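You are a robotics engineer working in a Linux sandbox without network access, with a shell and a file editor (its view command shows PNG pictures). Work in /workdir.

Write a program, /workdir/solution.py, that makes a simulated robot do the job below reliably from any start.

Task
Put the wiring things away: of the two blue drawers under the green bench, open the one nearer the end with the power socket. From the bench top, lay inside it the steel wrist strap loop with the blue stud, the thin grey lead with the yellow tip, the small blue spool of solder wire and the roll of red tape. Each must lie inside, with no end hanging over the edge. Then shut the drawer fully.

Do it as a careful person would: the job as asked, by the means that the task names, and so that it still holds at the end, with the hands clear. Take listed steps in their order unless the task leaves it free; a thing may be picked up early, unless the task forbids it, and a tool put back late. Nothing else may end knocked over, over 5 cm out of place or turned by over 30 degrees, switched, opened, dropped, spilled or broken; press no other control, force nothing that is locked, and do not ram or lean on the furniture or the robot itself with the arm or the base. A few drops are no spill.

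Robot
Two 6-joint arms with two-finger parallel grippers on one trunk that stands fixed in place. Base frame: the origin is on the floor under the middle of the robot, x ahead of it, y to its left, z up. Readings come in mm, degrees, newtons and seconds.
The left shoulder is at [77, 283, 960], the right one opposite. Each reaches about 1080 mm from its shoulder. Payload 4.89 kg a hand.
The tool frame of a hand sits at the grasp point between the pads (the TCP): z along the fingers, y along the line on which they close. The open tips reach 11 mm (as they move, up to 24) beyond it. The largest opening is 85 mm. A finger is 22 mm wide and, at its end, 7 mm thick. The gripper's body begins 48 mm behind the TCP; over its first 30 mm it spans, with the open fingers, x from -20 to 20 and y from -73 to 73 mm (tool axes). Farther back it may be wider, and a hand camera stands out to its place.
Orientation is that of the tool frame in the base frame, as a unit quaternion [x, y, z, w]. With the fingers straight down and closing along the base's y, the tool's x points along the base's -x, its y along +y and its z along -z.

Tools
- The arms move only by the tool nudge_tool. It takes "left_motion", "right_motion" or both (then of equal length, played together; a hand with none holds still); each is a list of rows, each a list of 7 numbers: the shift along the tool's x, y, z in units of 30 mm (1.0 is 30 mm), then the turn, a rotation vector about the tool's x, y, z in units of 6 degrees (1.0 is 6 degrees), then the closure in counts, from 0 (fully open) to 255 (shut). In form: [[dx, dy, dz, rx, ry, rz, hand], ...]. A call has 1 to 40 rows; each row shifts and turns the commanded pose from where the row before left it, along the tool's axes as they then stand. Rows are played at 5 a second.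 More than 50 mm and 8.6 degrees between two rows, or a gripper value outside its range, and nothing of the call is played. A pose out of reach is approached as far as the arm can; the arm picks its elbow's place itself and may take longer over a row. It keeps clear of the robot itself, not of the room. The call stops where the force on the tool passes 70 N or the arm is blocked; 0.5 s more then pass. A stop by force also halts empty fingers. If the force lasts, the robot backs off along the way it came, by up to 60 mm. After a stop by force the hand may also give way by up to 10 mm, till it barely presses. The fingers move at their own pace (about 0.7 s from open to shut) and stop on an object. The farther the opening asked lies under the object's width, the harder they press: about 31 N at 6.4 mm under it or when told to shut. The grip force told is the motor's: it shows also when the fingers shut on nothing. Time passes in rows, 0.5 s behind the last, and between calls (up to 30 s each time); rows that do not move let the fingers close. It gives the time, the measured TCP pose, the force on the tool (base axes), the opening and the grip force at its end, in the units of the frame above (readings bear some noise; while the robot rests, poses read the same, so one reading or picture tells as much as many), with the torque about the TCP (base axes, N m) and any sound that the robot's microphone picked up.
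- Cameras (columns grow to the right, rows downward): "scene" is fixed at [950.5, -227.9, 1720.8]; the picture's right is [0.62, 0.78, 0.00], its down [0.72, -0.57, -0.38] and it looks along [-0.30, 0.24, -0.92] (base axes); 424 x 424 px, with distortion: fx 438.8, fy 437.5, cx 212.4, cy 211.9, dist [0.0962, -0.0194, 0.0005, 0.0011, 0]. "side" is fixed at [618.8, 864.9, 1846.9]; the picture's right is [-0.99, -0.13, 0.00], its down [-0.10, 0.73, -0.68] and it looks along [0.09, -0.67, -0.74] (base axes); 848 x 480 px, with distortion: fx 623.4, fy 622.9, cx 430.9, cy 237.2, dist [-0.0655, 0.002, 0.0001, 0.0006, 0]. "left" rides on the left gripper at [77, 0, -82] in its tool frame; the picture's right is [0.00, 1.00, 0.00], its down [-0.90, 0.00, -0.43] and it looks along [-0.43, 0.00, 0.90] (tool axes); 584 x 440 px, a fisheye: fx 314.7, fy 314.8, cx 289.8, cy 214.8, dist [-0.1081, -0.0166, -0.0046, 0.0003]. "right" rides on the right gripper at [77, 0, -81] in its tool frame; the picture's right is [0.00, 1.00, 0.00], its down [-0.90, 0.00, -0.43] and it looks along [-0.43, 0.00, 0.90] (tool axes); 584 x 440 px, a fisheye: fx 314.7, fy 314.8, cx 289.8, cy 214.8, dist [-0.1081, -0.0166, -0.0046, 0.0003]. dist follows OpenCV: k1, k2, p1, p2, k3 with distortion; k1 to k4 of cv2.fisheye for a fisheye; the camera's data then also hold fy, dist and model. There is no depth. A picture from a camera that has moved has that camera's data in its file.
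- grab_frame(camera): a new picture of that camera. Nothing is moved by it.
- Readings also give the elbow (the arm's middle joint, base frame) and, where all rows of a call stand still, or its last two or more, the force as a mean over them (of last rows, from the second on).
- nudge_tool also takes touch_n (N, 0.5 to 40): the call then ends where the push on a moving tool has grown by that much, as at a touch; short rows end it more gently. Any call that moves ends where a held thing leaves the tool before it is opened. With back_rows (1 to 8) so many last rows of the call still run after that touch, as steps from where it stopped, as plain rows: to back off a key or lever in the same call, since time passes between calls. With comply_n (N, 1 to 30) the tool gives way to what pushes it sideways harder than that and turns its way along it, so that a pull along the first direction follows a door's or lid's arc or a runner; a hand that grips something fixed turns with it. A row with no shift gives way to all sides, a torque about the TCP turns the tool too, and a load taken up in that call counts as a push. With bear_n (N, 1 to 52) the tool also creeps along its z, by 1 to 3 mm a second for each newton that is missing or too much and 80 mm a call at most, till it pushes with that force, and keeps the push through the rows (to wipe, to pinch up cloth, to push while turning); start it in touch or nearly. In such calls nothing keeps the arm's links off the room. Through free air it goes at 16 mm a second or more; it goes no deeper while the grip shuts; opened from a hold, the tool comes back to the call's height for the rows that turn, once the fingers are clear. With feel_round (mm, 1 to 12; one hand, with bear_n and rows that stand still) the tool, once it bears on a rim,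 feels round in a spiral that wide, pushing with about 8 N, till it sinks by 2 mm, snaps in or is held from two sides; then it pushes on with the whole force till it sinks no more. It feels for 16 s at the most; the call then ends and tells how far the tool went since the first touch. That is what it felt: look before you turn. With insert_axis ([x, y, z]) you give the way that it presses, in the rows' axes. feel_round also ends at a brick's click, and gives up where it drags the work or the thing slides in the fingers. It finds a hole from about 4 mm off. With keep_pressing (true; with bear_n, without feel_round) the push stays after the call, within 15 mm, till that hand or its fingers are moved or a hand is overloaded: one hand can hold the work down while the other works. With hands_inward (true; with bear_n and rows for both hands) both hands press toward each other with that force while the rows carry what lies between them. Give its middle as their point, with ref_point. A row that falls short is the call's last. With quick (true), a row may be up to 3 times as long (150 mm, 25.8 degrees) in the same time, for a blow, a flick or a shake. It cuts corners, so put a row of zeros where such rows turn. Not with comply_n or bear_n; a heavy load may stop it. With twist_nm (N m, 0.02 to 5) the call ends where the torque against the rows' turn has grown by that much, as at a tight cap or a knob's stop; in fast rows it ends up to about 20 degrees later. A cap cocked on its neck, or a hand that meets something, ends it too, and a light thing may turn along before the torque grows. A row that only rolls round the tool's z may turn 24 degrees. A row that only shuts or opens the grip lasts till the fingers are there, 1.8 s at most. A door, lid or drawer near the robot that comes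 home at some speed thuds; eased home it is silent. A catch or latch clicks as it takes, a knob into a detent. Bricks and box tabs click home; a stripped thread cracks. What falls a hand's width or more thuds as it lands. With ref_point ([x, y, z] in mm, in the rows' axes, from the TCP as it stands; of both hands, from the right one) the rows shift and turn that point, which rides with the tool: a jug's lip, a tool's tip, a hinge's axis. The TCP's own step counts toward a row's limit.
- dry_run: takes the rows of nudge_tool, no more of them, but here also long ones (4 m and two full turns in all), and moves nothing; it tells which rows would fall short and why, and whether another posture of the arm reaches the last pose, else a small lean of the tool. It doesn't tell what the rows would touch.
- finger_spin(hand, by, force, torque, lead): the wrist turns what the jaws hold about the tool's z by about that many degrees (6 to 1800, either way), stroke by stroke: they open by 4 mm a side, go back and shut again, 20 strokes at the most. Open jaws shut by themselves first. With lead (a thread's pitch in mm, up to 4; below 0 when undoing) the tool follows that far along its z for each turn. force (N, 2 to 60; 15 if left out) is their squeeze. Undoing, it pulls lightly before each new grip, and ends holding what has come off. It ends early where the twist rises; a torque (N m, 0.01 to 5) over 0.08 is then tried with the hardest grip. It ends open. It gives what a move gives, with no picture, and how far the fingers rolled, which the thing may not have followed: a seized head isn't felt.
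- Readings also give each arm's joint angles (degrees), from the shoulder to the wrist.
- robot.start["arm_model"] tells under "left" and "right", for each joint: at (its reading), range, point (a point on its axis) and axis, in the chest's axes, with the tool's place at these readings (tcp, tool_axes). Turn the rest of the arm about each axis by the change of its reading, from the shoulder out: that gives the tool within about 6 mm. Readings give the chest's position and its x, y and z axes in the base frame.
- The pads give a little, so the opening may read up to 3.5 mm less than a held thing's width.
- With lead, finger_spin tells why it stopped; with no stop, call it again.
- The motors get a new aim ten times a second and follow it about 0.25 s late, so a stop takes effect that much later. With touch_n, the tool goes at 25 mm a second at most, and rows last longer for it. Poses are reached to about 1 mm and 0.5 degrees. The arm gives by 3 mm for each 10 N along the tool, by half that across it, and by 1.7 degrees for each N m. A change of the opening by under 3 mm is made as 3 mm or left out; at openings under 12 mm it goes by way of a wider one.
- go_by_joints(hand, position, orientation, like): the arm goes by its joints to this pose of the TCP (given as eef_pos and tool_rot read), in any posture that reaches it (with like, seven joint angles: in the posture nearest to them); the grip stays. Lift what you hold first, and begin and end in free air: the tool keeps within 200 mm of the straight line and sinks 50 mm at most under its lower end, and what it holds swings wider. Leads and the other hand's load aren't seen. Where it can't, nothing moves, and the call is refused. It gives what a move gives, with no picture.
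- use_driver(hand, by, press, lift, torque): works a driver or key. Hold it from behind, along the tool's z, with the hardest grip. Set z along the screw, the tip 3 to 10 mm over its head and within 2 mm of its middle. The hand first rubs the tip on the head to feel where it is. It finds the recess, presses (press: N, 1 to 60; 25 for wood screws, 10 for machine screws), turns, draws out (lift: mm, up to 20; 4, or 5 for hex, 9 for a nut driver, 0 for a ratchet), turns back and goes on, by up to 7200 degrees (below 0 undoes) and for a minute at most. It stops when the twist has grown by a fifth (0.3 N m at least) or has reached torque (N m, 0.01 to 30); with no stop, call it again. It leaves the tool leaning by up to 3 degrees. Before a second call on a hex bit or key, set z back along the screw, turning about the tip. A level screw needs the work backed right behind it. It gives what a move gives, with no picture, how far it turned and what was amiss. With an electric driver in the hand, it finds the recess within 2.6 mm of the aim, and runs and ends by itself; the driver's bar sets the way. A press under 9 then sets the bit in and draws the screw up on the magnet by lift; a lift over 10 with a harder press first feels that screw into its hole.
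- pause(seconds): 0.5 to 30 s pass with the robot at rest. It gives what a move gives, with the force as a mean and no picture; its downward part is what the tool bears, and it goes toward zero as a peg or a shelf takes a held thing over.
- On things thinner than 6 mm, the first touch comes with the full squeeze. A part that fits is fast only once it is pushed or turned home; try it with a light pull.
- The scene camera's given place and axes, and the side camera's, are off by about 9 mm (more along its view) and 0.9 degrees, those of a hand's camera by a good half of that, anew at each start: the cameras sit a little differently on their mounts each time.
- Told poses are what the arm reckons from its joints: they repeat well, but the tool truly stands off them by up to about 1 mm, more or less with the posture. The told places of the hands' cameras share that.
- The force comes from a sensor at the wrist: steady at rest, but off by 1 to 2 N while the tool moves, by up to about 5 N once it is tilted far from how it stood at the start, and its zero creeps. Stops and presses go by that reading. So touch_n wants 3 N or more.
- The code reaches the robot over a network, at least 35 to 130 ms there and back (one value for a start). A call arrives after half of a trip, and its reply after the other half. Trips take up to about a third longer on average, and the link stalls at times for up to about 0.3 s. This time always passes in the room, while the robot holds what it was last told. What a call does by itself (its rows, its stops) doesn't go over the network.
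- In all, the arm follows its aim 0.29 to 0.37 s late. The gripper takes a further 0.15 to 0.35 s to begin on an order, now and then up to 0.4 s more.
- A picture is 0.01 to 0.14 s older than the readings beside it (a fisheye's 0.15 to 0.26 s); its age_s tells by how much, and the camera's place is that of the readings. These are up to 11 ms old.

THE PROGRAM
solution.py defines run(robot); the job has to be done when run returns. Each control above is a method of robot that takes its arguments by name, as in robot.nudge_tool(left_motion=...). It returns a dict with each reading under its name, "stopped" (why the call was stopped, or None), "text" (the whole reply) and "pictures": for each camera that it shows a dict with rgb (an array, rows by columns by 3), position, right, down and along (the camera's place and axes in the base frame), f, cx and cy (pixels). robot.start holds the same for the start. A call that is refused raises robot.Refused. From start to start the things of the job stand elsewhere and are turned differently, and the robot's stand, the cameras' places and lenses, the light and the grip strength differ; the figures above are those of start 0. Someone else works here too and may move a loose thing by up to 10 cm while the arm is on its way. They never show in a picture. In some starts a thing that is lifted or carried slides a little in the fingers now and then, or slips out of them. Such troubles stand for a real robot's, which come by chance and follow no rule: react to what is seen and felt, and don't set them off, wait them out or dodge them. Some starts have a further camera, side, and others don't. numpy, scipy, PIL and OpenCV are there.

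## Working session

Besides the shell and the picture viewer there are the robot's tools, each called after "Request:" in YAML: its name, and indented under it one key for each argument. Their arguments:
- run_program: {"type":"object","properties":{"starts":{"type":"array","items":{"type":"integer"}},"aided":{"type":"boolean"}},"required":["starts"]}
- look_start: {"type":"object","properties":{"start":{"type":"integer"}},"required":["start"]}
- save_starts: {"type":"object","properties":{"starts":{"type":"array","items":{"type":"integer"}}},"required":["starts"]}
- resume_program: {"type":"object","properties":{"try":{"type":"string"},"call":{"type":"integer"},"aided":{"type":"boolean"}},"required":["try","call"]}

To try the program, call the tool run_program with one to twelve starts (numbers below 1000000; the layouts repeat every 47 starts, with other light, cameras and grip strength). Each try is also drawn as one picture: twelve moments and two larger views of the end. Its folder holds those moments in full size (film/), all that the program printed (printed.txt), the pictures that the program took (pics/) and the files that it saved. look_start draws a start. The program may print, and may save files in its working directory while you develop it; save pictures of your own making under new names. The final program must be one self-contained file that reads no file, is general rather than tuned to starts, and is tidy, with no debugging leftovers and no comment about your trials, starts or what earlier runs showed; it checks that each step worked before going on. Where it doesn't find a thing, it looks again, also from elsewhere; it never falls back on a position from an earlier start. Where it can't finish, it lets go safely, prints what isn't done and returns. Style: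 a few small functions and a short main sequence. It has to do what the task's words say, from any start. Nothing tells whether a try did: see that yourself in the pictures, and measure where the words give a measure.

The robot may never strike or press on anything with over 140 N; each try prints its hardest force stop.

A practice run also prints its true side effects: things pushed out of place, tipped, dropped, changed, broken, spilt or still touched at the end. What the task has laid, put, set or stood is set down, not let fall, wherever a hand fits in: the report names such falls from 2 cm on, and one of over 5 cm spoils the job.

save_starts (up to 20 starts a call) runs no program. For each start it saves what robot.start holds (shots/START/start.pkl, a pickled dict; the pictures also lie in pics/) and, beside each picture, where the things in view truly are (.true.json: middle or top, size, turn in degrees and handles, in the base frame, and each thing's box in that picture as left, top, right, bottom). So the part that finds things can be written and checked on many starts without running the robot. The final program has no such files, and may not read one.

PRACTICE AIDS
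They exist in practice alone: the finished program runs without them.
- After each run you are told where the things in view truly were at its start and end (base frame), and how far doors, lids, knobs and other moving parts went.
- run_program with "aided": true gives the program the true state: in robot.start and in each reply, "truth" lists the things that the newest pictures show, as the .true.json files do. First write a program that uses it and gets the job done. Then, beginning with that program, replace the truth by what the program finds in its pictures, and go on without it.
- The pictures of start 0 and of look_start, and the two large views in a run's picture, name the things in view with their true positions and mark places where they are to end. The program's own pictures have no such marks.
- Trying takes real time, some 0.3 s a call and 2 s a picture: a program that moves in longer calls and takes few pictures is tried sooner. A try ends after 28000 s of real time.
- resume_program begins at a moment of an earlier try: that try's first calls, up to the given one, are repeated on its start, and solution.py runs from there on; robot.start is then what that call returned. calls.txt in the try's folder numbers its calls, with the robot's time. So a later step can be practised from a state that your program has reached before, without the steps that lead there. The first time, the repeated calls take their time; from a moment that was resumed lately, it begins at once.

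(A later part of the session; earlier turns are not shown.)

```bash
cd /workdir; mkdir -p dev; cat > dev/common.py <<'E'
import pickle,json,glob,os,numpy as np,cv2
def starts(): return sorted(int(d) for d in os.listdir('/workdir/shots'))
def load(n): return pickle.load(open(f'/workdir/shots/{n}/start.pkl','rb'))
def truth(n):
    out={}
    for f in glob.glob(f'/workdir/shots/{n}/pics/*.true.json'):
        for t in json.load(open(f))['things']:
            out[t['name']]=t
    return out
E
cd dev; python3 -c "
from common import *
for n in starts():
    s=load(n);t=truth(n)
    print(n,list(s['pictures']),s['left_eef_pos'],s['right_eef_pos'],s['chest position'],s['left_tool_rot'],s['pictures']['scene']['position'],s['pictures']['scene']['rgb'].shape,s['pictures']['left']['rgb'].shape,s['pictures']['left']['f'])
    for k,v in t.items():
        if k in('battery link','heat gun switch'):continue
        print('     ',k,v['centre'],v.get('size',''),v.get('yaw',''),v.get('tilt',''),v.get('handles',''),v.get('axis',''),v.get('shut_open',''),v.get('now',''))
"
```

```text
0 ['scene', 'right', 'left', 'side'] [653.1, 357.3, 1081.2] [611.4, -139.1, 1085.9] [0.0, -0.1, 960.1] [0.0, 1.0, 0.0, 0.0] [ 950.5 -227.9 1720.8] (424, 424, 3) (440, 584, 3) 314.7
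      links drawer [896.0, 203.0, 633.0]    [[682.0, 200.0, 646.0]] [-1.0, -0.01, 0.0] [0.0, 363.0] 0.0
      steel wrist band [981.0, -9.0, 808.0] [74.0, 64.0, 16.0] -44.0 0    
      crimped lead [870.0, -201.0, 804.0] [140.0, 7.0, 8.0] -87.0 0 [[869.0, -181.0, 804.0]]   
      solder wire spool [819.0, -215.0, 818.0] [56.0, 55.0, 36.0] 14.0 0    
      insulating tape [781.0, 158.0, 809.0] [62.0, 62.0, 19.0] 105.0 0    
      links tray [844.0, 552.0, 820.0] [220.0, 160.0, 40.0] -89.0 0    
      heat gun [1017.0, 247.0, 885.0] [213.0, 72.0, 171.0] -69.0 0 [[999.0, 294.0, 862.0]]   
1 ['scene', 'right', 'left', 'side'] [540.1, 393.3, 1065.2] [556.8, -65.4, 1056.0] [0.0, 0.2, 960.0] [0.0, 1.0, 0.0, 0.0] [ 419.2  259.8 1739. ] (424, 424, 3) (440, 584, 3) 314.7
      links drawer [834.0, 277.0, 633.0]    [[620.0, 258.0, 646.0]] [-1.0, -0.09, 0.0] [0.0, 363.0] 0.0
      steel wrist band [1005.0, 109.0, 808.0] [74.0, 64.0, 16.0] -9.0 0    
      crimped lead [783.0, 86.0, 804.0] [140.0, 7.0, 8.0] -95.0 0 [[785.0, 106.0, 804.0]]   
      solder wire spool [934.0, 3.0, 818.0] [56.0, 55.0, 36.0] -100.0 0    
      insulating tape [808.0, 253.0, 809.0] [62.0, 62.0, 19.0] -27.0 0    
      links tray [753.0, 621.0, 820.0] [220.0, 160.0, 40.0] -85.0 0    
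      heat gun [950.0, 331.0, 885.0] [213.0, 72.0, 171.0] -65.0 0 [[928.0, 377.0, 862.0]]   
2 ['scene', 'right', 'left', 'side'] [628.3, 358.4, 1033.6] [518.7, -211.8, 1063.5] [0.0, 0.0, 960.0] [0.0, 1.0, 0.0, 0.0] [ 880.2  175.3 1778.1] (424, 424, 3) (440, 584, 3) 314.7
      links drawer [922.0, 167.0, 633.0]    [[708.0, 164.0, 646.0]] [-1.0, -0.01, 0.0] [0.0, 363.0] 0.0
      steel wrist band [1057.0, -99.0, 808.0] [74.0, 64.0, 16.0] 7.0 0    
      crimped lead [824.0, -169.0, 804.0] [140.0, 7.0, 8.0] 44.0 0 [[810.0, -183.0, 804.0]]   
      solder wire spool [957.0, -236.0, 818.0] [56.0, 55.0, 36.0] -46.0 0    
      insulating tape [765.0, 338.0, 809.0] [62.0, 62.0, 19.0] 122.0 0    
      links tray [868.0, 516.0, 820.0] [220.0, 160.0, 40.0] -89.0 0    
      heat gun [1042.0, 211.0, 885.0] [213.0, 72.0, 171.0] -69.0 0 [[1024.0, 259.0, 862.0]]   
3 ['scene', 'right', 'left', 'side'] [564.9, 202.5, 1118.5] [664.4, -328.3, 1054.3] [0.0, 0.1, 960.0] [0.0, 1.0, 0.0, -0.001] [ 520.7   14.  1763.4] (424, 424, 3) (440, 584, 3) 314.7
      links drawer [827.0, 88.0, 633.0]    [[614.0, 72.0, 646.0]] [-1.0, -0.08, 0.0] [0.0, 363.0] 0.0
      steel wrist band [1056.0, -91.0, 808.0] [74.0, 64.0, 16.0] -5.0 0    
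      crimped lead [751.0, -385.0, 804.0] [140.0, 7.0, 8.0] -55.0 0 [[740.0, -368.0, 804.0]]   
      solder wire spool [961.0, -97.0, 818.0] [56.0, 55.0, 36.0] -131.0 0    
      insulating tape [682.0, -10.0, 809.0] [62.0, 62.0, 19.0] 107.0 0    
      loose-sleeved battery link [1026.0, -398.0, 805.0] [168.0, 16.0, 11.0] -86.0 0    
      links tray [752.0, 434.0, 820.0] [220.0, 160.0, 40.0] -86.0 0    
      heat gun [944.0, 141.0, 885.0] [213.0, 72.0, 171.0] -66.0 0 [[924.0, 187.0, 862.0]]   
      hardener cup [933.0, -616.0, 847.0] [75.0, 71.0, 95.0] -56.0 0    
4 ['scene', 'right', 'left', 'side'] [537.6, 473.7, 1082.8] [551.2, -100.7, 1083.9] [0.1, -0.1, 959.9] [0.0, 1.0, 0.0, 0.0] [ 470.   402.6 1751.9] (424, 424, 3) (440, 584, 3) 314.7
      links drawer [845.0, 209.0, 633.0]    [[631.0, 202.0, 646.0]] [-1.0, -0.03, 0.0] [0.0, 363.0] 0.0
      steel wrist band [799.0, 96.0, 808.0] [74.0, 64.0, 16.0] 17.0 0    
      crimped lead [782.0, -18.0, 804.0] [140.0, 7.0, 8.0] -131.0 0 [[795.0, -3.0, 804.0]]   
      solder wire spool [1047.0, 77.0, 818.0] [56.0, 55.0, 36.0] -164.0 0    
      insulating tape [838.0, 368.0, 809.0] [62.0, 62.0, 19.0] -160.0 0    
      links tray [784.0, 557.0, 820.0] [220.0, 160.0, 40.0] -88.0 0    
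5 ['scene', 'right', 'left', 'side'] [529.3, 184.7, 1050.1] [630.3, -206.9, 1089.1] [0.0, -0.1, 959.9] [0.0, 1.0, 0.0, 0.0] [ 683.1  158.4 1770. ] (424, 424, 3) (440, 584, 3) 314.7
      links drawer [934.0, 68.0, 633.0]    [[721.0, 89.0, 646.0]] [-1.0, 0.1, 0.0] [0.0, 363.0] 0.0
      steel wrist band [872.0, -165.0, 808.0] [74.0, 64.0, 16.0] 61.0 0    
      crimped lead [813.0, -328.0, 804.0] [140.0, 7.0, 8.0] 115.0 0 [[821.0, -346.0, 804.0]]   
      solder wire spool [844.0, -40.0, 818.0] [56.0, 55.0, 36.0] 110.0 0    
      insulating tape [823.0, 235.0, 809.0] [62.0, 62.0, 19.0] -94.0 0    
6 ['scene', 'right', 'left', 'side'] [604.6, 433.5, 1015.8] [603.3, -199.0, 1051.7] [0.0, 0.0, 960.0] [0.0, 1.0, 0.0, 0.0] [ 359.   145.4 1730.1] (424, 424, 3) (440, 584, 3) 314.7
      links drawer [879.0, 200.0, 633.0]    [[665.0, 185.0, 646.0]] [-1.0, -0.07, 0.0] [0.0, 363.0] 0.0
      steel wrist band [832.0, 119.0, 808.0] [74.0, 64.0, 16.0] 0.0 0    
      crimped lead [892.0, -153.0, 804.0] [140.0, 7.0, 8.0] -88.0 0 [[891.0, -133.0, 804.0]]   
      solder wire spool [823.0, -133.0, 818.0] [56.0, 55.0, 36.0] -134.0 0    
      insulating tape [755.0, 325.0, 809.0] [62.0, 62.0, 19.0] -64.0 0    
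      links tray [805.0, 546.0, 820.0] [220.0, 160.0, 40.0] -86.0 0    
      heat gun [996.0, 252.0, 885.0] [213.0, 72.0, 171.0] -66.0 0 [[975.0, 298.0, 862.0]]   
7 ['scene', 'right', 'left', 'side'] [570.7, 387.8, 1069.8] [552.1, -97.8, 1036.9] [-0.1, -0.1, 959.8] [-0.001, 1.0, 0.0, 0.002] [ 848.9  379.9 1709.6] (424, 424, 3) (440, 584, 3) 314.7
      links drawer [897.0, 242.0, 633.0]    [[684.0, 222.0, 646.0]] [-1.0, -0.09, 0.0] [0.0, 363.0] 0.0
      steel wrist band [744.0, 247.0, 808.0] [74.0, 64.0, 16.0] 164.0 0    
      crimped lead [840.0, 79.0, 804.0] [140.0, 7.0, 8.0] 74.0 0 [[835.0, 60.0, 804.0]]   
      solder wire spool [949.0, -117.0, 818.0] [56.0, 55.0, 36.0] -130.0 0    
      insulating tape [943.0, 124.0, 809.0] [62.0, 62.0, 19.0] 23.0 0    
      links tray [815.0, 586.0, 820.0] [220.0, 160.0, 40.0] -85.0 0    
8 ['scene', 'right', 'left', 'side'] [591.3, 394.7, 1101.3] [526.2, -192.1, 1017.9] [-0.0, -0.1, 960.0] [-0.001, 1.0, 0.0, -0.001] [ 556.    49.1 1782.6] (424, 424, 3) (440, 584, 3) 314.7
      links drawer [915.0, 190.0, 633.0]    [[701.0, 190.0, 646.0]] [-1.0, 0.0, 0.0] [0.0, 363.0] 0.0
      steel wrist band [988.0, -76.0, 808.0] [74.0, 64.0, 16.0] 92.0 0    
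      crimped lead [891.0, -159.0, 804.0] [140.0, 7.0, 8.0] 122.0 0 [[902.0, -176.0, 804.0]]   
      solder wire spool [807.0, -7.0, 818.0] [56.0, 55.0, 36.0] 153.0 0    
      insulating tape [794.0, 129.0, 809.0] [62.0, 62.0, 19.0] 1.0 0    
      links tray [865.0, 540.0, 820.0] [220.0, 160.0, 40.0] -90.0 0    
9 ['scene', 'right', 'left', 'side'] [584.2, 211.5, 1060.8] [655.5, -375.1, 1078.4] [0.0, 0.1, 959.9] [-0.001, 1.0, 0.001, 0.001] [ 684.8   12.  1791. ] (424, 424, 3) (440, 584, 3) 314.7
      links drawer [864.0, 116.0, 633.0]    [[651.0, 127.0, 646.0]] [-1.0, 0.05, 0.0] [0.0, 363.0] 0.0
      steel wrist band [814.0, 75.0, 808.0] [74.0, 64.0, 16.0] -53.0 0    
      crimped lead [678.0, -336.0, 804.0] [140.0, 7.0, 8.0] 84.0 0 [[676.0, -356.0, 804.0]]   
      solder wire spool [857.0, -293.0, 818.0] [56.0, 55.0, 36.0] -123.0 0    
      insulating tape [740.0, -75.0, 809.0] [62.0, 62.0, 19.0] -167.0 0    
      loose-sleeved battery link [998.0, -392.0, 805.0] [168.0, 16.0, 11.0] -93.0 0    
      hardener cup [878.0, -596.0, 847.0] [75.0, 71.0, 95.0] -63.0 0    
      heat gun [987.0, 153.0, 885.0] [213.0, 72.0, 171.0] -73.0 0 [[972.0, 201.0, 862.0]]   
      links tray [834.0, 468.0, 820.0] [220.0, 160.0, 40.0] -93.0 0    
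      mixing stick [700.0, -727.0, 803.0] [180.0, 14.0, 7.0] -88.0 0    
10 ['scene', 'right', 'left', 'side'] [506.1, 241.3, 1071.9] [604.8, -240.7, 1044.2] [-0.0, -0.1, 960.1] [0.0, 1.0, 0.0, 0.0] [ 857.4    2.9 1776.2] (424, 424, 3) (440, 584, 3) 314.7
      links drawer [864.0, 63.0, 633.0]    [[650.0, 72.0, 646.0]] [-1.0, 0.04, 0.0] [0.0, 363.0] 0.0
      steel wrist band [726.0, 144.0, 808.0] [74.0, 64.0, 16.0] 84.0 0    
      crimped lead [966.0, -296.0, 804.0] [140.0, 7.0, 8.0] 26.0 0 [[948.0, -305.0, 804.0]]   
      solder wire spool [1069.0, -131.0, 818.0] [56.0, 55.0, 36.0] -143.0 0    
      insulating tape [762.0, -73.0, 809.0] [62.0, 62.0, 19.0] 72.0 0    
11 ['scene', 'right', 'left', 'side'] [655.5, 338.8, 1095.1] [510.5, -232.4, 1118.9] [-0.1, 0.0, 960.0] [0.0, 1.0, 0.0, 0.0] [ 820.1  -21.6 1776.8] (424, 424, 3) (440, 584, 3) 314.7
      links drawer [900.0, 134.0, 633.0]    [[686.0, 138.0, 646.0]] [-1.0, 0.02, 0.0] [0.0, 363.0] 0.0
      steel wrist band [813.0, -29.0, 808.0] [74.0, 64.0, 16.0] 72.0 0    
      crimped lead [763.0, -251.0, 804.0] [140.0, 7.0, 8.0] -101.0 0 [[767.0, -231.0, 804.0]]   
      solder wire spool [882.0, -130.0, 818.0] [56.0, 55.0, 36.0] -74.0 0    
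      insulating tape [858.0, 224.0, 809.0] [62.0, 62.0, 19.0] -115.0 0    
      links tray [858.0, 485.0, 820.0] [220.0, 160.0, 40.0] -91.0 0    
      heat gun [1022.0, 175.0, 885.0] [213.0, 72.0, 171.0] -71.0 0 [[1005.0, 222.0, 862.0]]   
12 ['scene', 'right', 'left', 'side'] [521.2, 331.2, 1092.2] [617.0, -148.9, 1037.4] [-0.0, 0.2, 960.0] [0.0, 1.0, 0.0, 0.0] [ 535.9  -50.2 1771. ] (424, 424, 3) (440, 584, 3) 314.7
      links drawer [858.0, 231.0, 633.0]    [[646.0, 205.0, 646.0]] [-0.99, -0.12, 0.0] [0.0, 363.0] 0.0
      steel wrist band [736.0, -43.0, 808.0] [74.0, 64.0, 16.0] -170.0 0    
      crimped lead [944.0, 115.0, 804.0] [140.0, 7.0, 8.0] -153.0 0 [[962.0, 124.0, 804.0]]   
      solder wire spool [790.0, 114.0, 818.0] [56.0, 55.0, 36.0] -169.0 0    
      insulating tape [758.0, 394.0, 809.0] [62.0, 62.0, 19.0] -3.0 0    
      links tray [767.0, 573.0, 820.0] [220.0, 160.0, 40.0] -83.0 0    
13 ['scene', 'right', 'left', 'side'] [593.2, 306.2, 1057.2] [509.1, -234.9, 1078.3] [-0.1, 0.1, 960.1] [0.0, 1.0, 0.0, 0.0] [ 784.3  148.7 1772.7] (424, 424, 3) (440, 584, 3) 314.7
      links drawer [896.0, 88.0, 633.0]    [[683.0, 106.0, 646.0]] [-1.0, 0.08, 0.0] [0.0, 363.0] 0.0
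      steel wrist band [742.0, -43.0, 808.0] [74.0, 64.0, 16.0] -104.0 0    
      crimped lead [849.0, -254.0, 804.0] [140.0, 7.0, 8.0] 59.0 0 [[839.0, -271.0, 804.0]]   
      solder wire spool [740.0, -175.0, 818.0] [56.0, 55.0, 36.0] -37.0 0    
      insulating tape [848.0, 185.0, 809.0] [62.0, 62.0, 19.0] 176.0 0    
      links tray [877.0, 441.0, 820.0] [220.0, 160.0, 40.0] -95.0 0    
14 ['scene', 'right', 'left', 'side'] [669.6, 345.9, 1091.8] [683.0, -248.9, 1051.0] [-0.1, -0.1, 960.0] [0.0, 1.0, 0.0, 0.0] [ 678.3  154.1 1765.1] (424, 424, 3) (440, 584, 3) 314.7
      links drawer [876.0, 185.0, 633.0]    [[662.0, 179.0, 646.0]] [-1.0, -0.03, 0.0] [0.0, 363.0] 0.0
      steel wrist band [759.0, -139.0, 808.0] [74.0, 64.0, 16.0] -129.0 0    
      crimped lead [979.0, -85.0, 804.0] [140.0, 7.0, 8.0] 78.0 0 [[975.0, -104.0, 804.0]]   
      solder wire spool [900.0, -233.0, 818.0] [56.0, 55.0, 36.0] 40.0 0    
      insulating tape [848.0, 134.0, 809.0] [62.0, 62.0, 19.0] -176.0 0    
      links tray [818.0, 533.0, 820.0] [220.0, 160.0, 40.0] -89.0 0    
      heat gun [996.0, 231.0, 885.0] [213.0, 72.0, 171.0] -69.0 0 [[977.0, 278.0, 862.0]]   
      loose-sleeved battery link [1050.0, -311.0, 805.0] [168.0, 16.0, 11.0] -89.0 0    
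      hardener cup [945.0, -524.0, 847.0] [75.0, 71.0, 95.0] -59.0 0    
15 ['scene', 'right', 'left', 'side'] [535.9, 361.2, 1069.9] [551.7, -96.3, 1072.7] [0.0, 0.1, 959.9] [0.0, 1.0, 0.0, 0.0] [ 572.8   62.7 1788.3] (424, 424, 3) (440, 584, 3) 314.7
      links drawer [828.0, 251.0, 633.0]    [[614.0, 244.0, 646.0]] [-1.0, -0.03, 0.0] [0.0, 363.0] 0.0
      steel wrist band [1014.0, -3.0, 808.0] [74.0, 64.0, 16.0] -142.0 0    
      crimped lead [738.0, -110.0, 804.0] [140.0, 7.0, 8.0] -44.0 0 [[724.0, -96.0, 804.0]]   
      solder wire spool [895.0, 50.0, 818.0] [56.0, 55.0, 36.0] -52.0 0    
      insulating tape [691.0, 81.0, 809.0] [62.0, 62.0, 19.0] -118.0 0    
      links tray [766.0, 599.0, 820.0] [220.0, 160.0, 40.0] -88.0 0    
      heat gun [947.0, 299.0, 885.0] [213.0, 72.0, 171.0] -68.0 0 [[928.0, 345.0, 862.0]]   
16 ['scene', 'right', 'left', 'side'] [577.8, 276.8, 1093.0] [546.1, -124.5, 1087.8] [-0.1, 0.1, 960.0] [-0.001, 1.0, 0.0, 0.0] [ 894.1  280.9 1749.9] (424, 424, 3) (440, 584, 3) 314.7
      links drawer [889.0, 252.0, 633.0]    [[675.0, 235.0, 646.0]] [-1.0, -0.08, 0.0] [0.0, 363.0] 0.0
      steel wrist band [851.0, -98.0, 808.0] [74.0, 64.0, 16.0] -132.0 0    
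      crimped lead [809.0, -273.0, 804.0] [140.0, 7.0, 8.0] 174.0 0 [[829.0, -275.0, 804.0]]   
      solder wire spool [803.0, 90.0, 818.0] [56.0, 55.0, 36.0] 132.0 0    
      insulating tape [776.0, 188.0, 809.0] [62.0, 62.0, 19.0] 128.0 0    
17 ['scene', 'right', 'left', 'side'] [658.8, 467.7, 1094.8] [579.9, -146.5, 1110.0] [-0.2, 0.0, 960.0] [0.0, 1.0, 0.0, 0.0] [ 585.3  370.  1735.7] (424, 424, 3) (440, 584, 3) 314.7
      links drawer [813.0, 280.0, 633.0]    [[600.0, 298.0, 646.0]] [-1.0, 0.09, 0.0] [0.0, 363.0] 0.0
      steel wrist band [962.0, 145.0, 808.0] [74.0, 64.0, 16.0] -179.0 0    
      crimped lead [643.0, -230.0, 804.0] [140.0, 7.0, 8.0] 35.0 0 [[627.0, -242.0, 804.0]]   
      solder wire spool [711.0, -132.0, 818.0] [56.0, 55.0, 36.0] -24.0 0    
      insulating tape [762.0, 258.0, 809.0] [62.0, 62.0, 19.0] -11.0 0    
      links tray [794.0, 633.0, 820.0] [220.0, 160.0, 40.0] -95.0 0    
      heat gun [937.0, 313.0, 885.0] [213.0, 72.0, 171.0] -75.0 0 [[924.0, 361.0, 862.0]]   
      loose-sleeved battery link [860.0, -226.0, 805.0] [168.0, 16.0, 11.0] -95.0 0    
18 ['scene', 'right', 'left', 'side'] [673.7, 381.9, 1044.1] [553.3, -89.8, 1085.8] [0.0, -0.0, 960.0] [0.0, 1.0, 0.0, 0.0] [ 566.    26.8 1773.5] (424, 424, 3) (440, 584, 3) 314.7
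      links drawer [847.0, 267.0, 633.0]    [[634.0, 248.0, 646.0]] [-1.0, -0.08, 0.0] [0.0, 363.0] 0.0
      steel wrist band [946.0, 3.0, 808.0] [74.0, 64.0, 16.0] -48.0 0    
      crimped lead [796.0, -275.0, 804.0] [140.0, 7.0, 8.0] -165.0 0 [[815.0, -269.0, 804.0]]   
      solder wire spool [769.0, -83.0, 818.0] [56.0, 55.0, 36.0] -138.0 0    
      insulating tape [807.0, 388.0, 809.0] [62.0, 62.0, 19.0] -91.0 0    
      heat gun [964.0, 320.0, 885.0] [213.0, 72.0, 171.0] -65.0 0 [[943.0, 366.0, 862.0]]   
      links tray [769.0, 611.0, 820.0] [220.0, 160.0, 40.0] -85.0 0    
19 ['scene', 'right', 'left', 'side'] [564.1, 213.1, 1039.2] [535.3, -166.8, 1102.4] [-0.1, 0.1, 959.9] [0.0, 1.0, 0.0, -0.001] [ 547.1  139.2 1760.4] (424, 424, 3) (440, 584, 3) 314.7
      links drawer [893.0, 111.0, 633.0]    [[679.0, 116.0, 646.0]] [-1.0, 0.02, 0.0] [0.0, 363.0] 0.0
      steel wrist band [1005.0, -27.0, 808.0] [74.0, 64.0, 16.0] 96.0 0    
      crimped lead [898.0, -303.0, 804.0] [140.0, 7.0, 8.0] -138.0 0 [[913.0, -289.0, 804.0]]   
      solder wire spool [894.0, -62.0, 818.0] [56.0, 55.0, 36.0] -144.0 0    
      insulating tape [815.0, 68.0, 809.0] [62.0, 62.0, 19.0] -136.0 0    
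      links tray [853.0, 462.0, 820.0] [220.0, 160.0, 40.0] -91.0 0    
20 ['scene', 'right', 'left', 'side'] [645.6, 428.1, 1047.9] [535.3, -166.8, 1043.7] [0.1, 0.0, 960.0] [0.0, 1.0, 0.0, 0.0] [-329.6 1248.7 1217.6] (424, 424, 3) (440, 584, 3) 314.7
      links drawer [842.0, 238.0, 633.0]    [[628.0, 230.0, 646.0]] [-1.0, -0.04, 0.0] [0.0, 363.0] 0.0
      steel wrist band [1028.0, 0.0, 808.0] [74.0, 64.0, 16.0] -127.0 0    Traceback (most recent call last):
  File "<string>", line 8, in <module>
    print('     ',k,v['centre'],v.get('size',''),v.get('yaw',''),v.get('tilt',''),v.get('handles',''),v.get('axis',''),v.get('shut_open',''),v.get('now',''))
                    ~^^^^^^^^^^
KeyError: 'centre'
```

```bash
cd /workdir/dev; python3 -c "
from common import *
for n in starts()[20:]:
    s=load(n);t=truth(n)
    print(n,list(s['pictures']),s['left_eef_pos'],s['right_eef_pos'],s['pictures']['scene']['position'],s['pictures']['scene']['rgb'].shape,s['pictures']['left']['rgb'].shape,s['pictures']['left']['f'])
    for k,v in t.items():
        if k in('battery link','heat gun switch'):continue
        if 'centre' not in v: print('     ',v);continue
        print('     ',k,v['centre'],v.get('yaw',''),v.get('handles',''),v.get('axis',''))
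"
python3 -c "
from common import *
for name,rng in (('a',range(1,7)),('b',range(7,13))):
  rows=[]
  for n in rng:
    s=load(n)['pictures']
    r=[cv2.resize(s[c]['rgb'],None,fx=330/s[c]['rgb'].shape[0],fy=330/s[c]['rgb'].shape[0],interpolation=cv2.INTER_AREA) for c in ('scene','right','left','side')]
    rows.append(np.hstack(r))
  cv2.imwrite(f'/tmp/m{name}.png',np.vstack(rows)[:,:,::-1])
"
```

```text
20 ['scene', 'right', 'left', 'side'] [645.6, 428.1, 1047.9] [535.3, -166.8, 1043.7] [-329.6 1248.7 1217.6] (424, 424, 3) (440, 584, 3) 314.7
      links drawer [842.0, 238.0, 633.0]  [[628.0, 230.0, 646.0]] [-1.0, -0.04, 0.0]
      steel wrist band [1028.0, 0.0, 808.0] -127.0  
      {'name': 'links drawer compartment', 'top': [886.0, 240.0, 605.0], 'size': [356.0, 384.0], 'yaw': -88.0}
      crimped lead [779.0, -261.0, 804.0] 55.0 [[768.0, -277.0, 804.0]] 
      solder wire spool [858.0, 29.0, 818.0] 151.0  
      insulating tape [971.0, 112.0, 809.0] -117.0  
      links tray [779.0, 586.0, 820.0] -88.0  
      heat gun [961.0, 286.0, 885.0] -68.0 [[942.0, 333.0, 862.0]] 
21 ['scene', 'right', 'left', 'side'] [583.6, 280.7, 1034.4] [550.1, -109.4, 1096.8] [ 844.8 -146.2 1732. ] (424, 424, 3) (440, 584, 3) 314.7
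      links drawer [852.0, 184.0, 633.0]  [[638.0, 179.0, 646.0]] [-1.0, -0.02, 0.0]
      steel wrist band [770.0, 78.0, 808.0] 159.0  
      crimped lead [858.0, -71.0, 804.0] -62.0 [[848.0, -53.0, 804.0]] 
      solder wire spool [945.0, -167.0, 818.0] 174.0  
      insulating tape [841.0, 221.0, 809.0] 60.0  
      links tray [795.0, 533.0, 820.0] -89.0  
      heat gun [971.0, 230.0, 885.0] -69.0 [[953.0, 277.0, 862.0]] 
22 ['scene', 'right', 'left', 'side'] [549.7, 308.6, 1073.1] [549.2, -111.8, 1075.7] [ 886.7 -174.2 1757.9] (424, 424, 3) (440, 584, 3) 314.7
      links drawer [865.0, 245.0, 633.0]  [[652.0, 222.0, 646.0]] [-0.99, -0.1, 0.0]
      steel wrist band [850.0, -54.0, 808.0] -104.0  
      crimped lead [821.0, -253.0, 804.0] 105.0 [[826.0, -272.0, 804.0]] 
      solder wire spool [993.0, 73.0, 818.0] 46.0  
      insulating tape [763.0, 383.0, 809.0] 143.0  
      links tray [780.0, 587.0, 820.0] -84.0  
23 ['scene', 'right', 'left', 'side'] [684.3, 329.2, 1070.7] [621.3, -226.4, 1115.0] [ 906.5  145.1 1731.2] (424, 424, 3) (440, 584, 3) 314.7
      links drawer [840.0, 128.0, 633.0]  [[626.0, 127.0, 646.0]] [-1.0, -0.01, 0.0]
      steel wrist band [764.0, -98.0, 808.0] -130.0  
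      crimped lead [738.0, -258.0, 804.0] 125.0 [[749.0, -274.0, 804.0]] 
      solder wire spool [997.0, 15.0, 818.0] 94.0  
      insulating tape [835.0, 54.0, 809.0] 60.0  
      links tray [788.0, 478.0, 820.0] -90.0  
      heat gun [960.0, 172.0, 885.0] -70.0 [[942.0, 219.0, 862.0]] 
24 ['scene', 'right', 'left', 'side'] [609.4, 350.0, 1064.2] [543.5, -137.2, 1058.0] [ 666.8   31.3 1792.4] (424, 424, 3) (440, 584, 3) 314.7
      links drawer [893.0, 216.0, 633.0]  [[680.0, 200.0, 646.0]] [-1.0, -0.07, 0.0]
      steel wrist band [957.0, -94.0, 808.0] -146.0  
      crimped lead [1062.0, -70.0, 804.0] -74.0 [[1057.0, -51.0, 804.0]] 
      solder wire spool [768.0, -68.0, 818.0] 76.0  
      insulating tape [817.0, 243.0, 809.0] 133.0  
      links tray [818.0, 562.0, 820.0] -86.0  
      heat gun [1010.0, 268.0, 885.0] -66.0 [[990.0, 314.0, 862.0]] 
25 ['scene', 'right', 'left', 'side'] [471.7, -48.5, 1112.7] [409.9, -577.5, 1040.8] [ 524.9 -234.6 1790.6] (424, 424, 3) (440, 584, 3) 314.7
      links drawer [621.0, -576.0, 633.0]  [[484.0, -413.0, 646.0]] [-0.64, 0.77, 0.0]
      steel wrist band [455.0, -605.0, 808.0] -163.0  
      crimped lead [316.0, -647.0, 804.0] -141.0 [[332.0, -634.0, 804.0]] 
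      solder wire spool [693.0, -841.0, 818.0] -142.0  
      insulating tape [626.0, -364.0, 809.0] -57.0  
      heat gun [732.0, -641.0, 885.0] -120.0 [[757.0, -597.0, 862.0]] 
      continuity tester power switch [555.0, -956.0, 846.0]  [[549.0, -949.0, 846.0]] [0.64, -0.77, 0.0]
26 ['scene', 'right', 'left', 'side'] [666.1, 282.9, 1089.3] [530.0, -181.5, 1096.2] [ 699.1 -217.4 1768.2] (424, 424, 3) (440, 584, 3) 314.7
      links drawer [850.0, 124.0, 633.0]  [[636.0, 131.0, 646.0]] [-1.0, 0.03, 0.0]
      steel wrist band [695.0, 74.0, 808.0] 140.0  
      crimped lead [833.0, -262.0, 804.0] -136.0 [[848.0, -248.0, 804.0]] 
      solder wire spool [990.0, -214.0, 818.0] -145.0  
      insulating tape [738.0, -86.0, 809.0] 154.0  
      heat gun [972.0, 163.0, 885.0] -72.0 [[956.0, 211.0, 862.0]] 
      links tray [812.0, 475.0, 820.0] -92.0  
27 ['scene', 'right', 'left', 'side'] [655.8, 470.1, 1104.2] [559.0, -41.5, 1020.6] [ 582.3   93.9 1781.9] (424, 424, 3) (440, 584, 3) 314.7
      links drawer [863.0, 219.0, 633.0]  [[649.0, 208.0, 646.0]] [-1.0, -0.05, 0.0]
      steel wrist band [840.0, -85.0, 808.0] -84.0  
      crimped lead [730.0, 103.0, 804.0] 94.0 [[732.0, 83.0, 804.0]] 
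      solder wire spool [1049.0, 58.0, 818.0] -82.0  
      insulating tape [834.0, 404.0, 809.0] -59.0  
      links tray [796.0, 566.0, 820.0] -87.0  
      heat gun [981.0, 269.0, 885.0] -67.0 [[961.0, 315.0, 862.0]] 
28 ['scene', 'right', 'left', 'side'] [469.8, -63.4, 1109.5] [472.5, -529.0, 1046.3] [ 741.9 -190.9 1826.3] (424, 424, 3) (440, 584, 3) 314.7
      links drawer [956.0, -493.0, 633.0]  [[789.0, -359.0, 646.0]] [-0.78, 0.62, 0.0]
      steel wrist band [666.0, -653.0, 808.0] -36.0  
      crimped lead [840.0, -720.0, 804.0] -162.0 [[859.0, -714.0, 804.0]] 
      solder wire spool [902.0, -932.0, 818.0] 20.0  
      insulating tape [706.0, -557.0, 809.0] -169.0  
29 ['scene', 'right', 'left', 'side'] [583.5, 253.2, 1031.4] [525.3, -194.9, 1090.3] [ 920.2 -136.1 1746.4] (424, 424, 3) (440, 584, 3) 314.7
      links drawer [871.0, 224.0, 633.0]  [[658.0, 204.0, 646.0]] [-1.0, -0.1, 0.0]
      steel wrist band [749.0, -84.0, 808.0] -57.0  
      crimped lead [839.0, -238.0, 804.0] 1.0 [[819.0, -238.0, 804.0]] 
      solder wire spool [990.0, 39.0, 818.0] -96.0  
      insulating tape [753.0, 175.0, 809.0] 40.0  
      heat gun [987.0, 279.0, 885.0] -64.0 [[965.0, 325.0, 862.0]] 
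      links tray [788.0, 568.0, 820.0] -84.0  
30 ['scene', 'right', 'left', 'side'] [625.2, 184.4, 1096.7] [556.0, -226.8, 1091.2] [ 787.6   48.8 1806.3] (424, 424, 3) (440, 584, 3) 314.7
      links drawer [876.0, 91.0, 633.0]  [[664.0, 116.0, 646.0]] [-0.99, 0.12, 0.0]
      steel wrist band [1052.0, -127.0, 808.0] -92.0  
      crimped lead [845.0, -143.0, 804.0] 10.0 [[825.0, -147.0, 804.0]] 
      solder wire spool [1042.0, -233.0, 818.0] -28.0  
      insulating tape [718.0, 19.0, 809.0] 13.0  
      heat gun [1001.0, 119.0, 885.0] -77.0 [[990.0, 169.0, 862.0]] 
31 ['scene', 'right', 'left', 'side'] [706.8, 384.0, 1012.9] [593.6, -214.0, 1055.2] [ 836.4  158.2 1778.1] (424, 424, 3) (440, 584, 3) 314.7
      links drawer [882.0, 89.0, 633.0]  [[668.0, 108.0, 646.0]] [-1.0, 0.09, 0.0]
      steel wrist band [934.0, -240.0, 808.0] -28.0  
      crimped lead [814.0, -302.0, 804.0] -79.0 [[810.0, -283.0, 804.0]] 
      solder wire spool [854.0, 21.0, 818.0] -115.0  
      insulating tape [811.0, 197.0, 809.0] 103.0  
      links tray [862.0, 442.0, 820.0] -95.0  
      heat gun [1005.0, 122.0, 885.0] -75.0 [[992.0, 171.0, 862.0]] 
32 ['scene', 'right', 'left', 'side'] [528.8, 185.6, 1105.3] [511.8, -227.8, 1100.3] [ 703.9 -437.6 1712.2] (424, 424, 3) (440, 584, 3) 314.7
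      links drawer [866.0, 116.0, 633.0]  [[652.0, 118.0, 646.0]] [-1.0, 0.01, 0.0]
      steel wrist band [760.0, -216.0, 808.0] 98.0  
      crimped lead [746.0, -414.0, 804.0] 76.0 [[741.0, -434.0, 804.0]] 
      solder wire spool [887.0, -114.0, 818.0] -3.0  
      insulating tape [849.0, 178.0, 809.0] -132.0  
33 ['scene', 'right', 'left', 'side'] [576.9, 435.2, 1015.1] [638.9, -198.3, 1074.9] [ 900.6  184.7 1751.5] (424, 424, 3) (440, 584, 3) 314.7
      links drawer [868.0, 185.0, 633.0]  [[655.0, 166.0, 646.0]] [-1.0, -0.09, 0.0]
      steel wrist band [724.0, 134.0, 808.0] -118.0  
      crimped lead [752.0, -219.0, 804.0] -93.0 [[753.0, -199.0, 804.0]] 
      solder wire spool [727.0, -5.0, 818.0] -83.0  
      insulating tape [842.0, 330.0, 809.0] -49.0  
      links tray [789.0, 529.0, 820.0] -85.0  
      heat gun [984.0, 238.0, 885.0] -65.0 [[963.0, 284.0, 862.0]] 
```

View /tmp/ma.png

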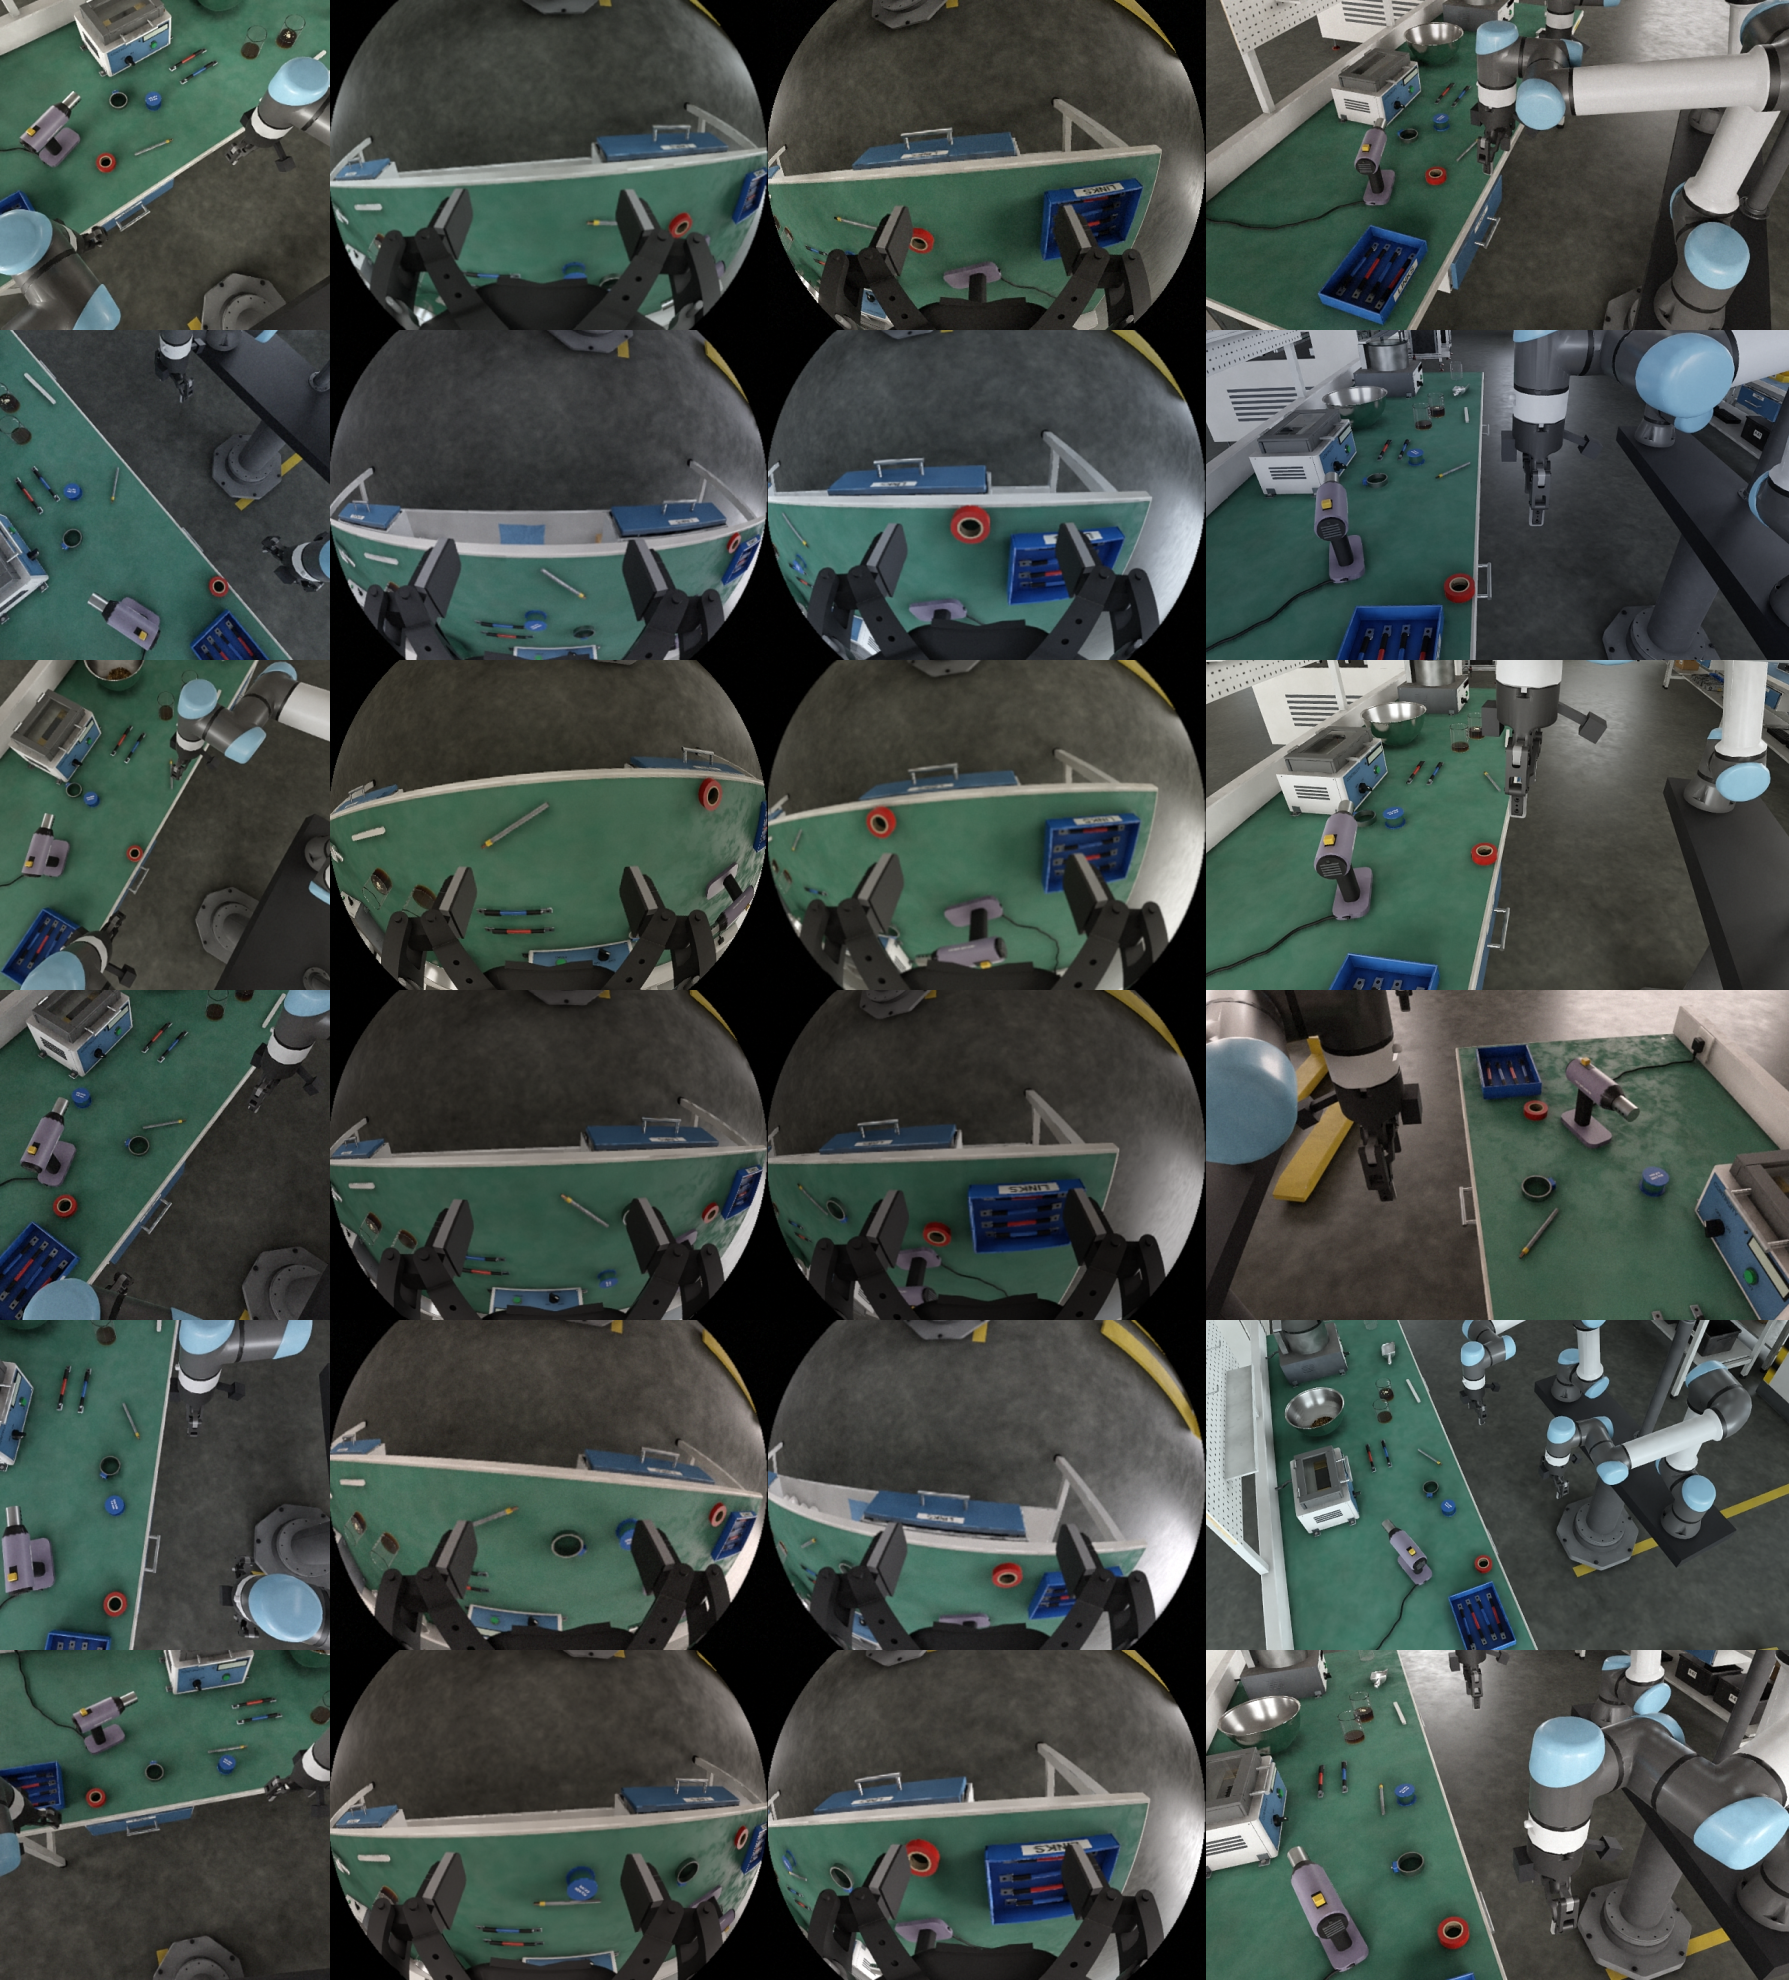

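Request:
save_starts:
  starts: [34,35,36,37,38,39,40,41,42,43,44,45,46]

```text
shots/34: start.pkl, pics/000_scene.true.json, pics/000_right.true.json, pics/000_left.true.json, pics/000_side.true.json
shots/35: start.pkl, pics/000_scene.true.json, pics/000_right.true.json, pics/000_left.true.json, pics/000_side.true.json
shots/36: start.pkl, pics/000_scene.true.json, pics/000_right.true.json, pics/000_left.true.json, pics/000_side.true.json
shots/37: start.pkl, pics/000_scene.true.json, pics/000_right.true.json, pics/000_left.true.json, pics/000_side.true.json
shots/38: start.pkl, pics/000_scene.true.json, pics/000_right.true.json, pics/000_left.true.json, pics/000_side.true.json
shots/39: start.pkl, pics/000_scene.true.json, pics/000_right.true.json, pics/000_left.true.json, pics/000_side.true.json
shots/40: start.pkl, pics/000_scene.true.json, pics/000_right.true.json, pics/000_left.true.json, pics/000_side.true.json
shots/41: start.pkl, pics/000_scene.true.json, pics/000_right.true.json, pics/000_left.true.json, pics/000_side.true.json
shots/42: start.pkl, pics/000_scene.true.json, pics/000_right.true.json, pics/000_left.true.json, pics/000_side.true.json
shots/43: start.pkl, pics/000_scene.true.json, pics/000_right.true.json, pics/000_left.true.json, pics/000_side.true.json
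shots/44: start.pkl, pics/000_scene.true.json, pics/000_right.true.json, pics/000_left.true.json, pics/000_side.true.json
shots/45: start.pkl, pics/000_scene.true.json, pics/000_right.true.json, pics/000_left.true.json, pics/000_side.true.json
shots/46: start.pkl, pics/000_scene.true.json, pics/000_right.true.json, pics/000_left.true.json, pics/000_side.true.json
```

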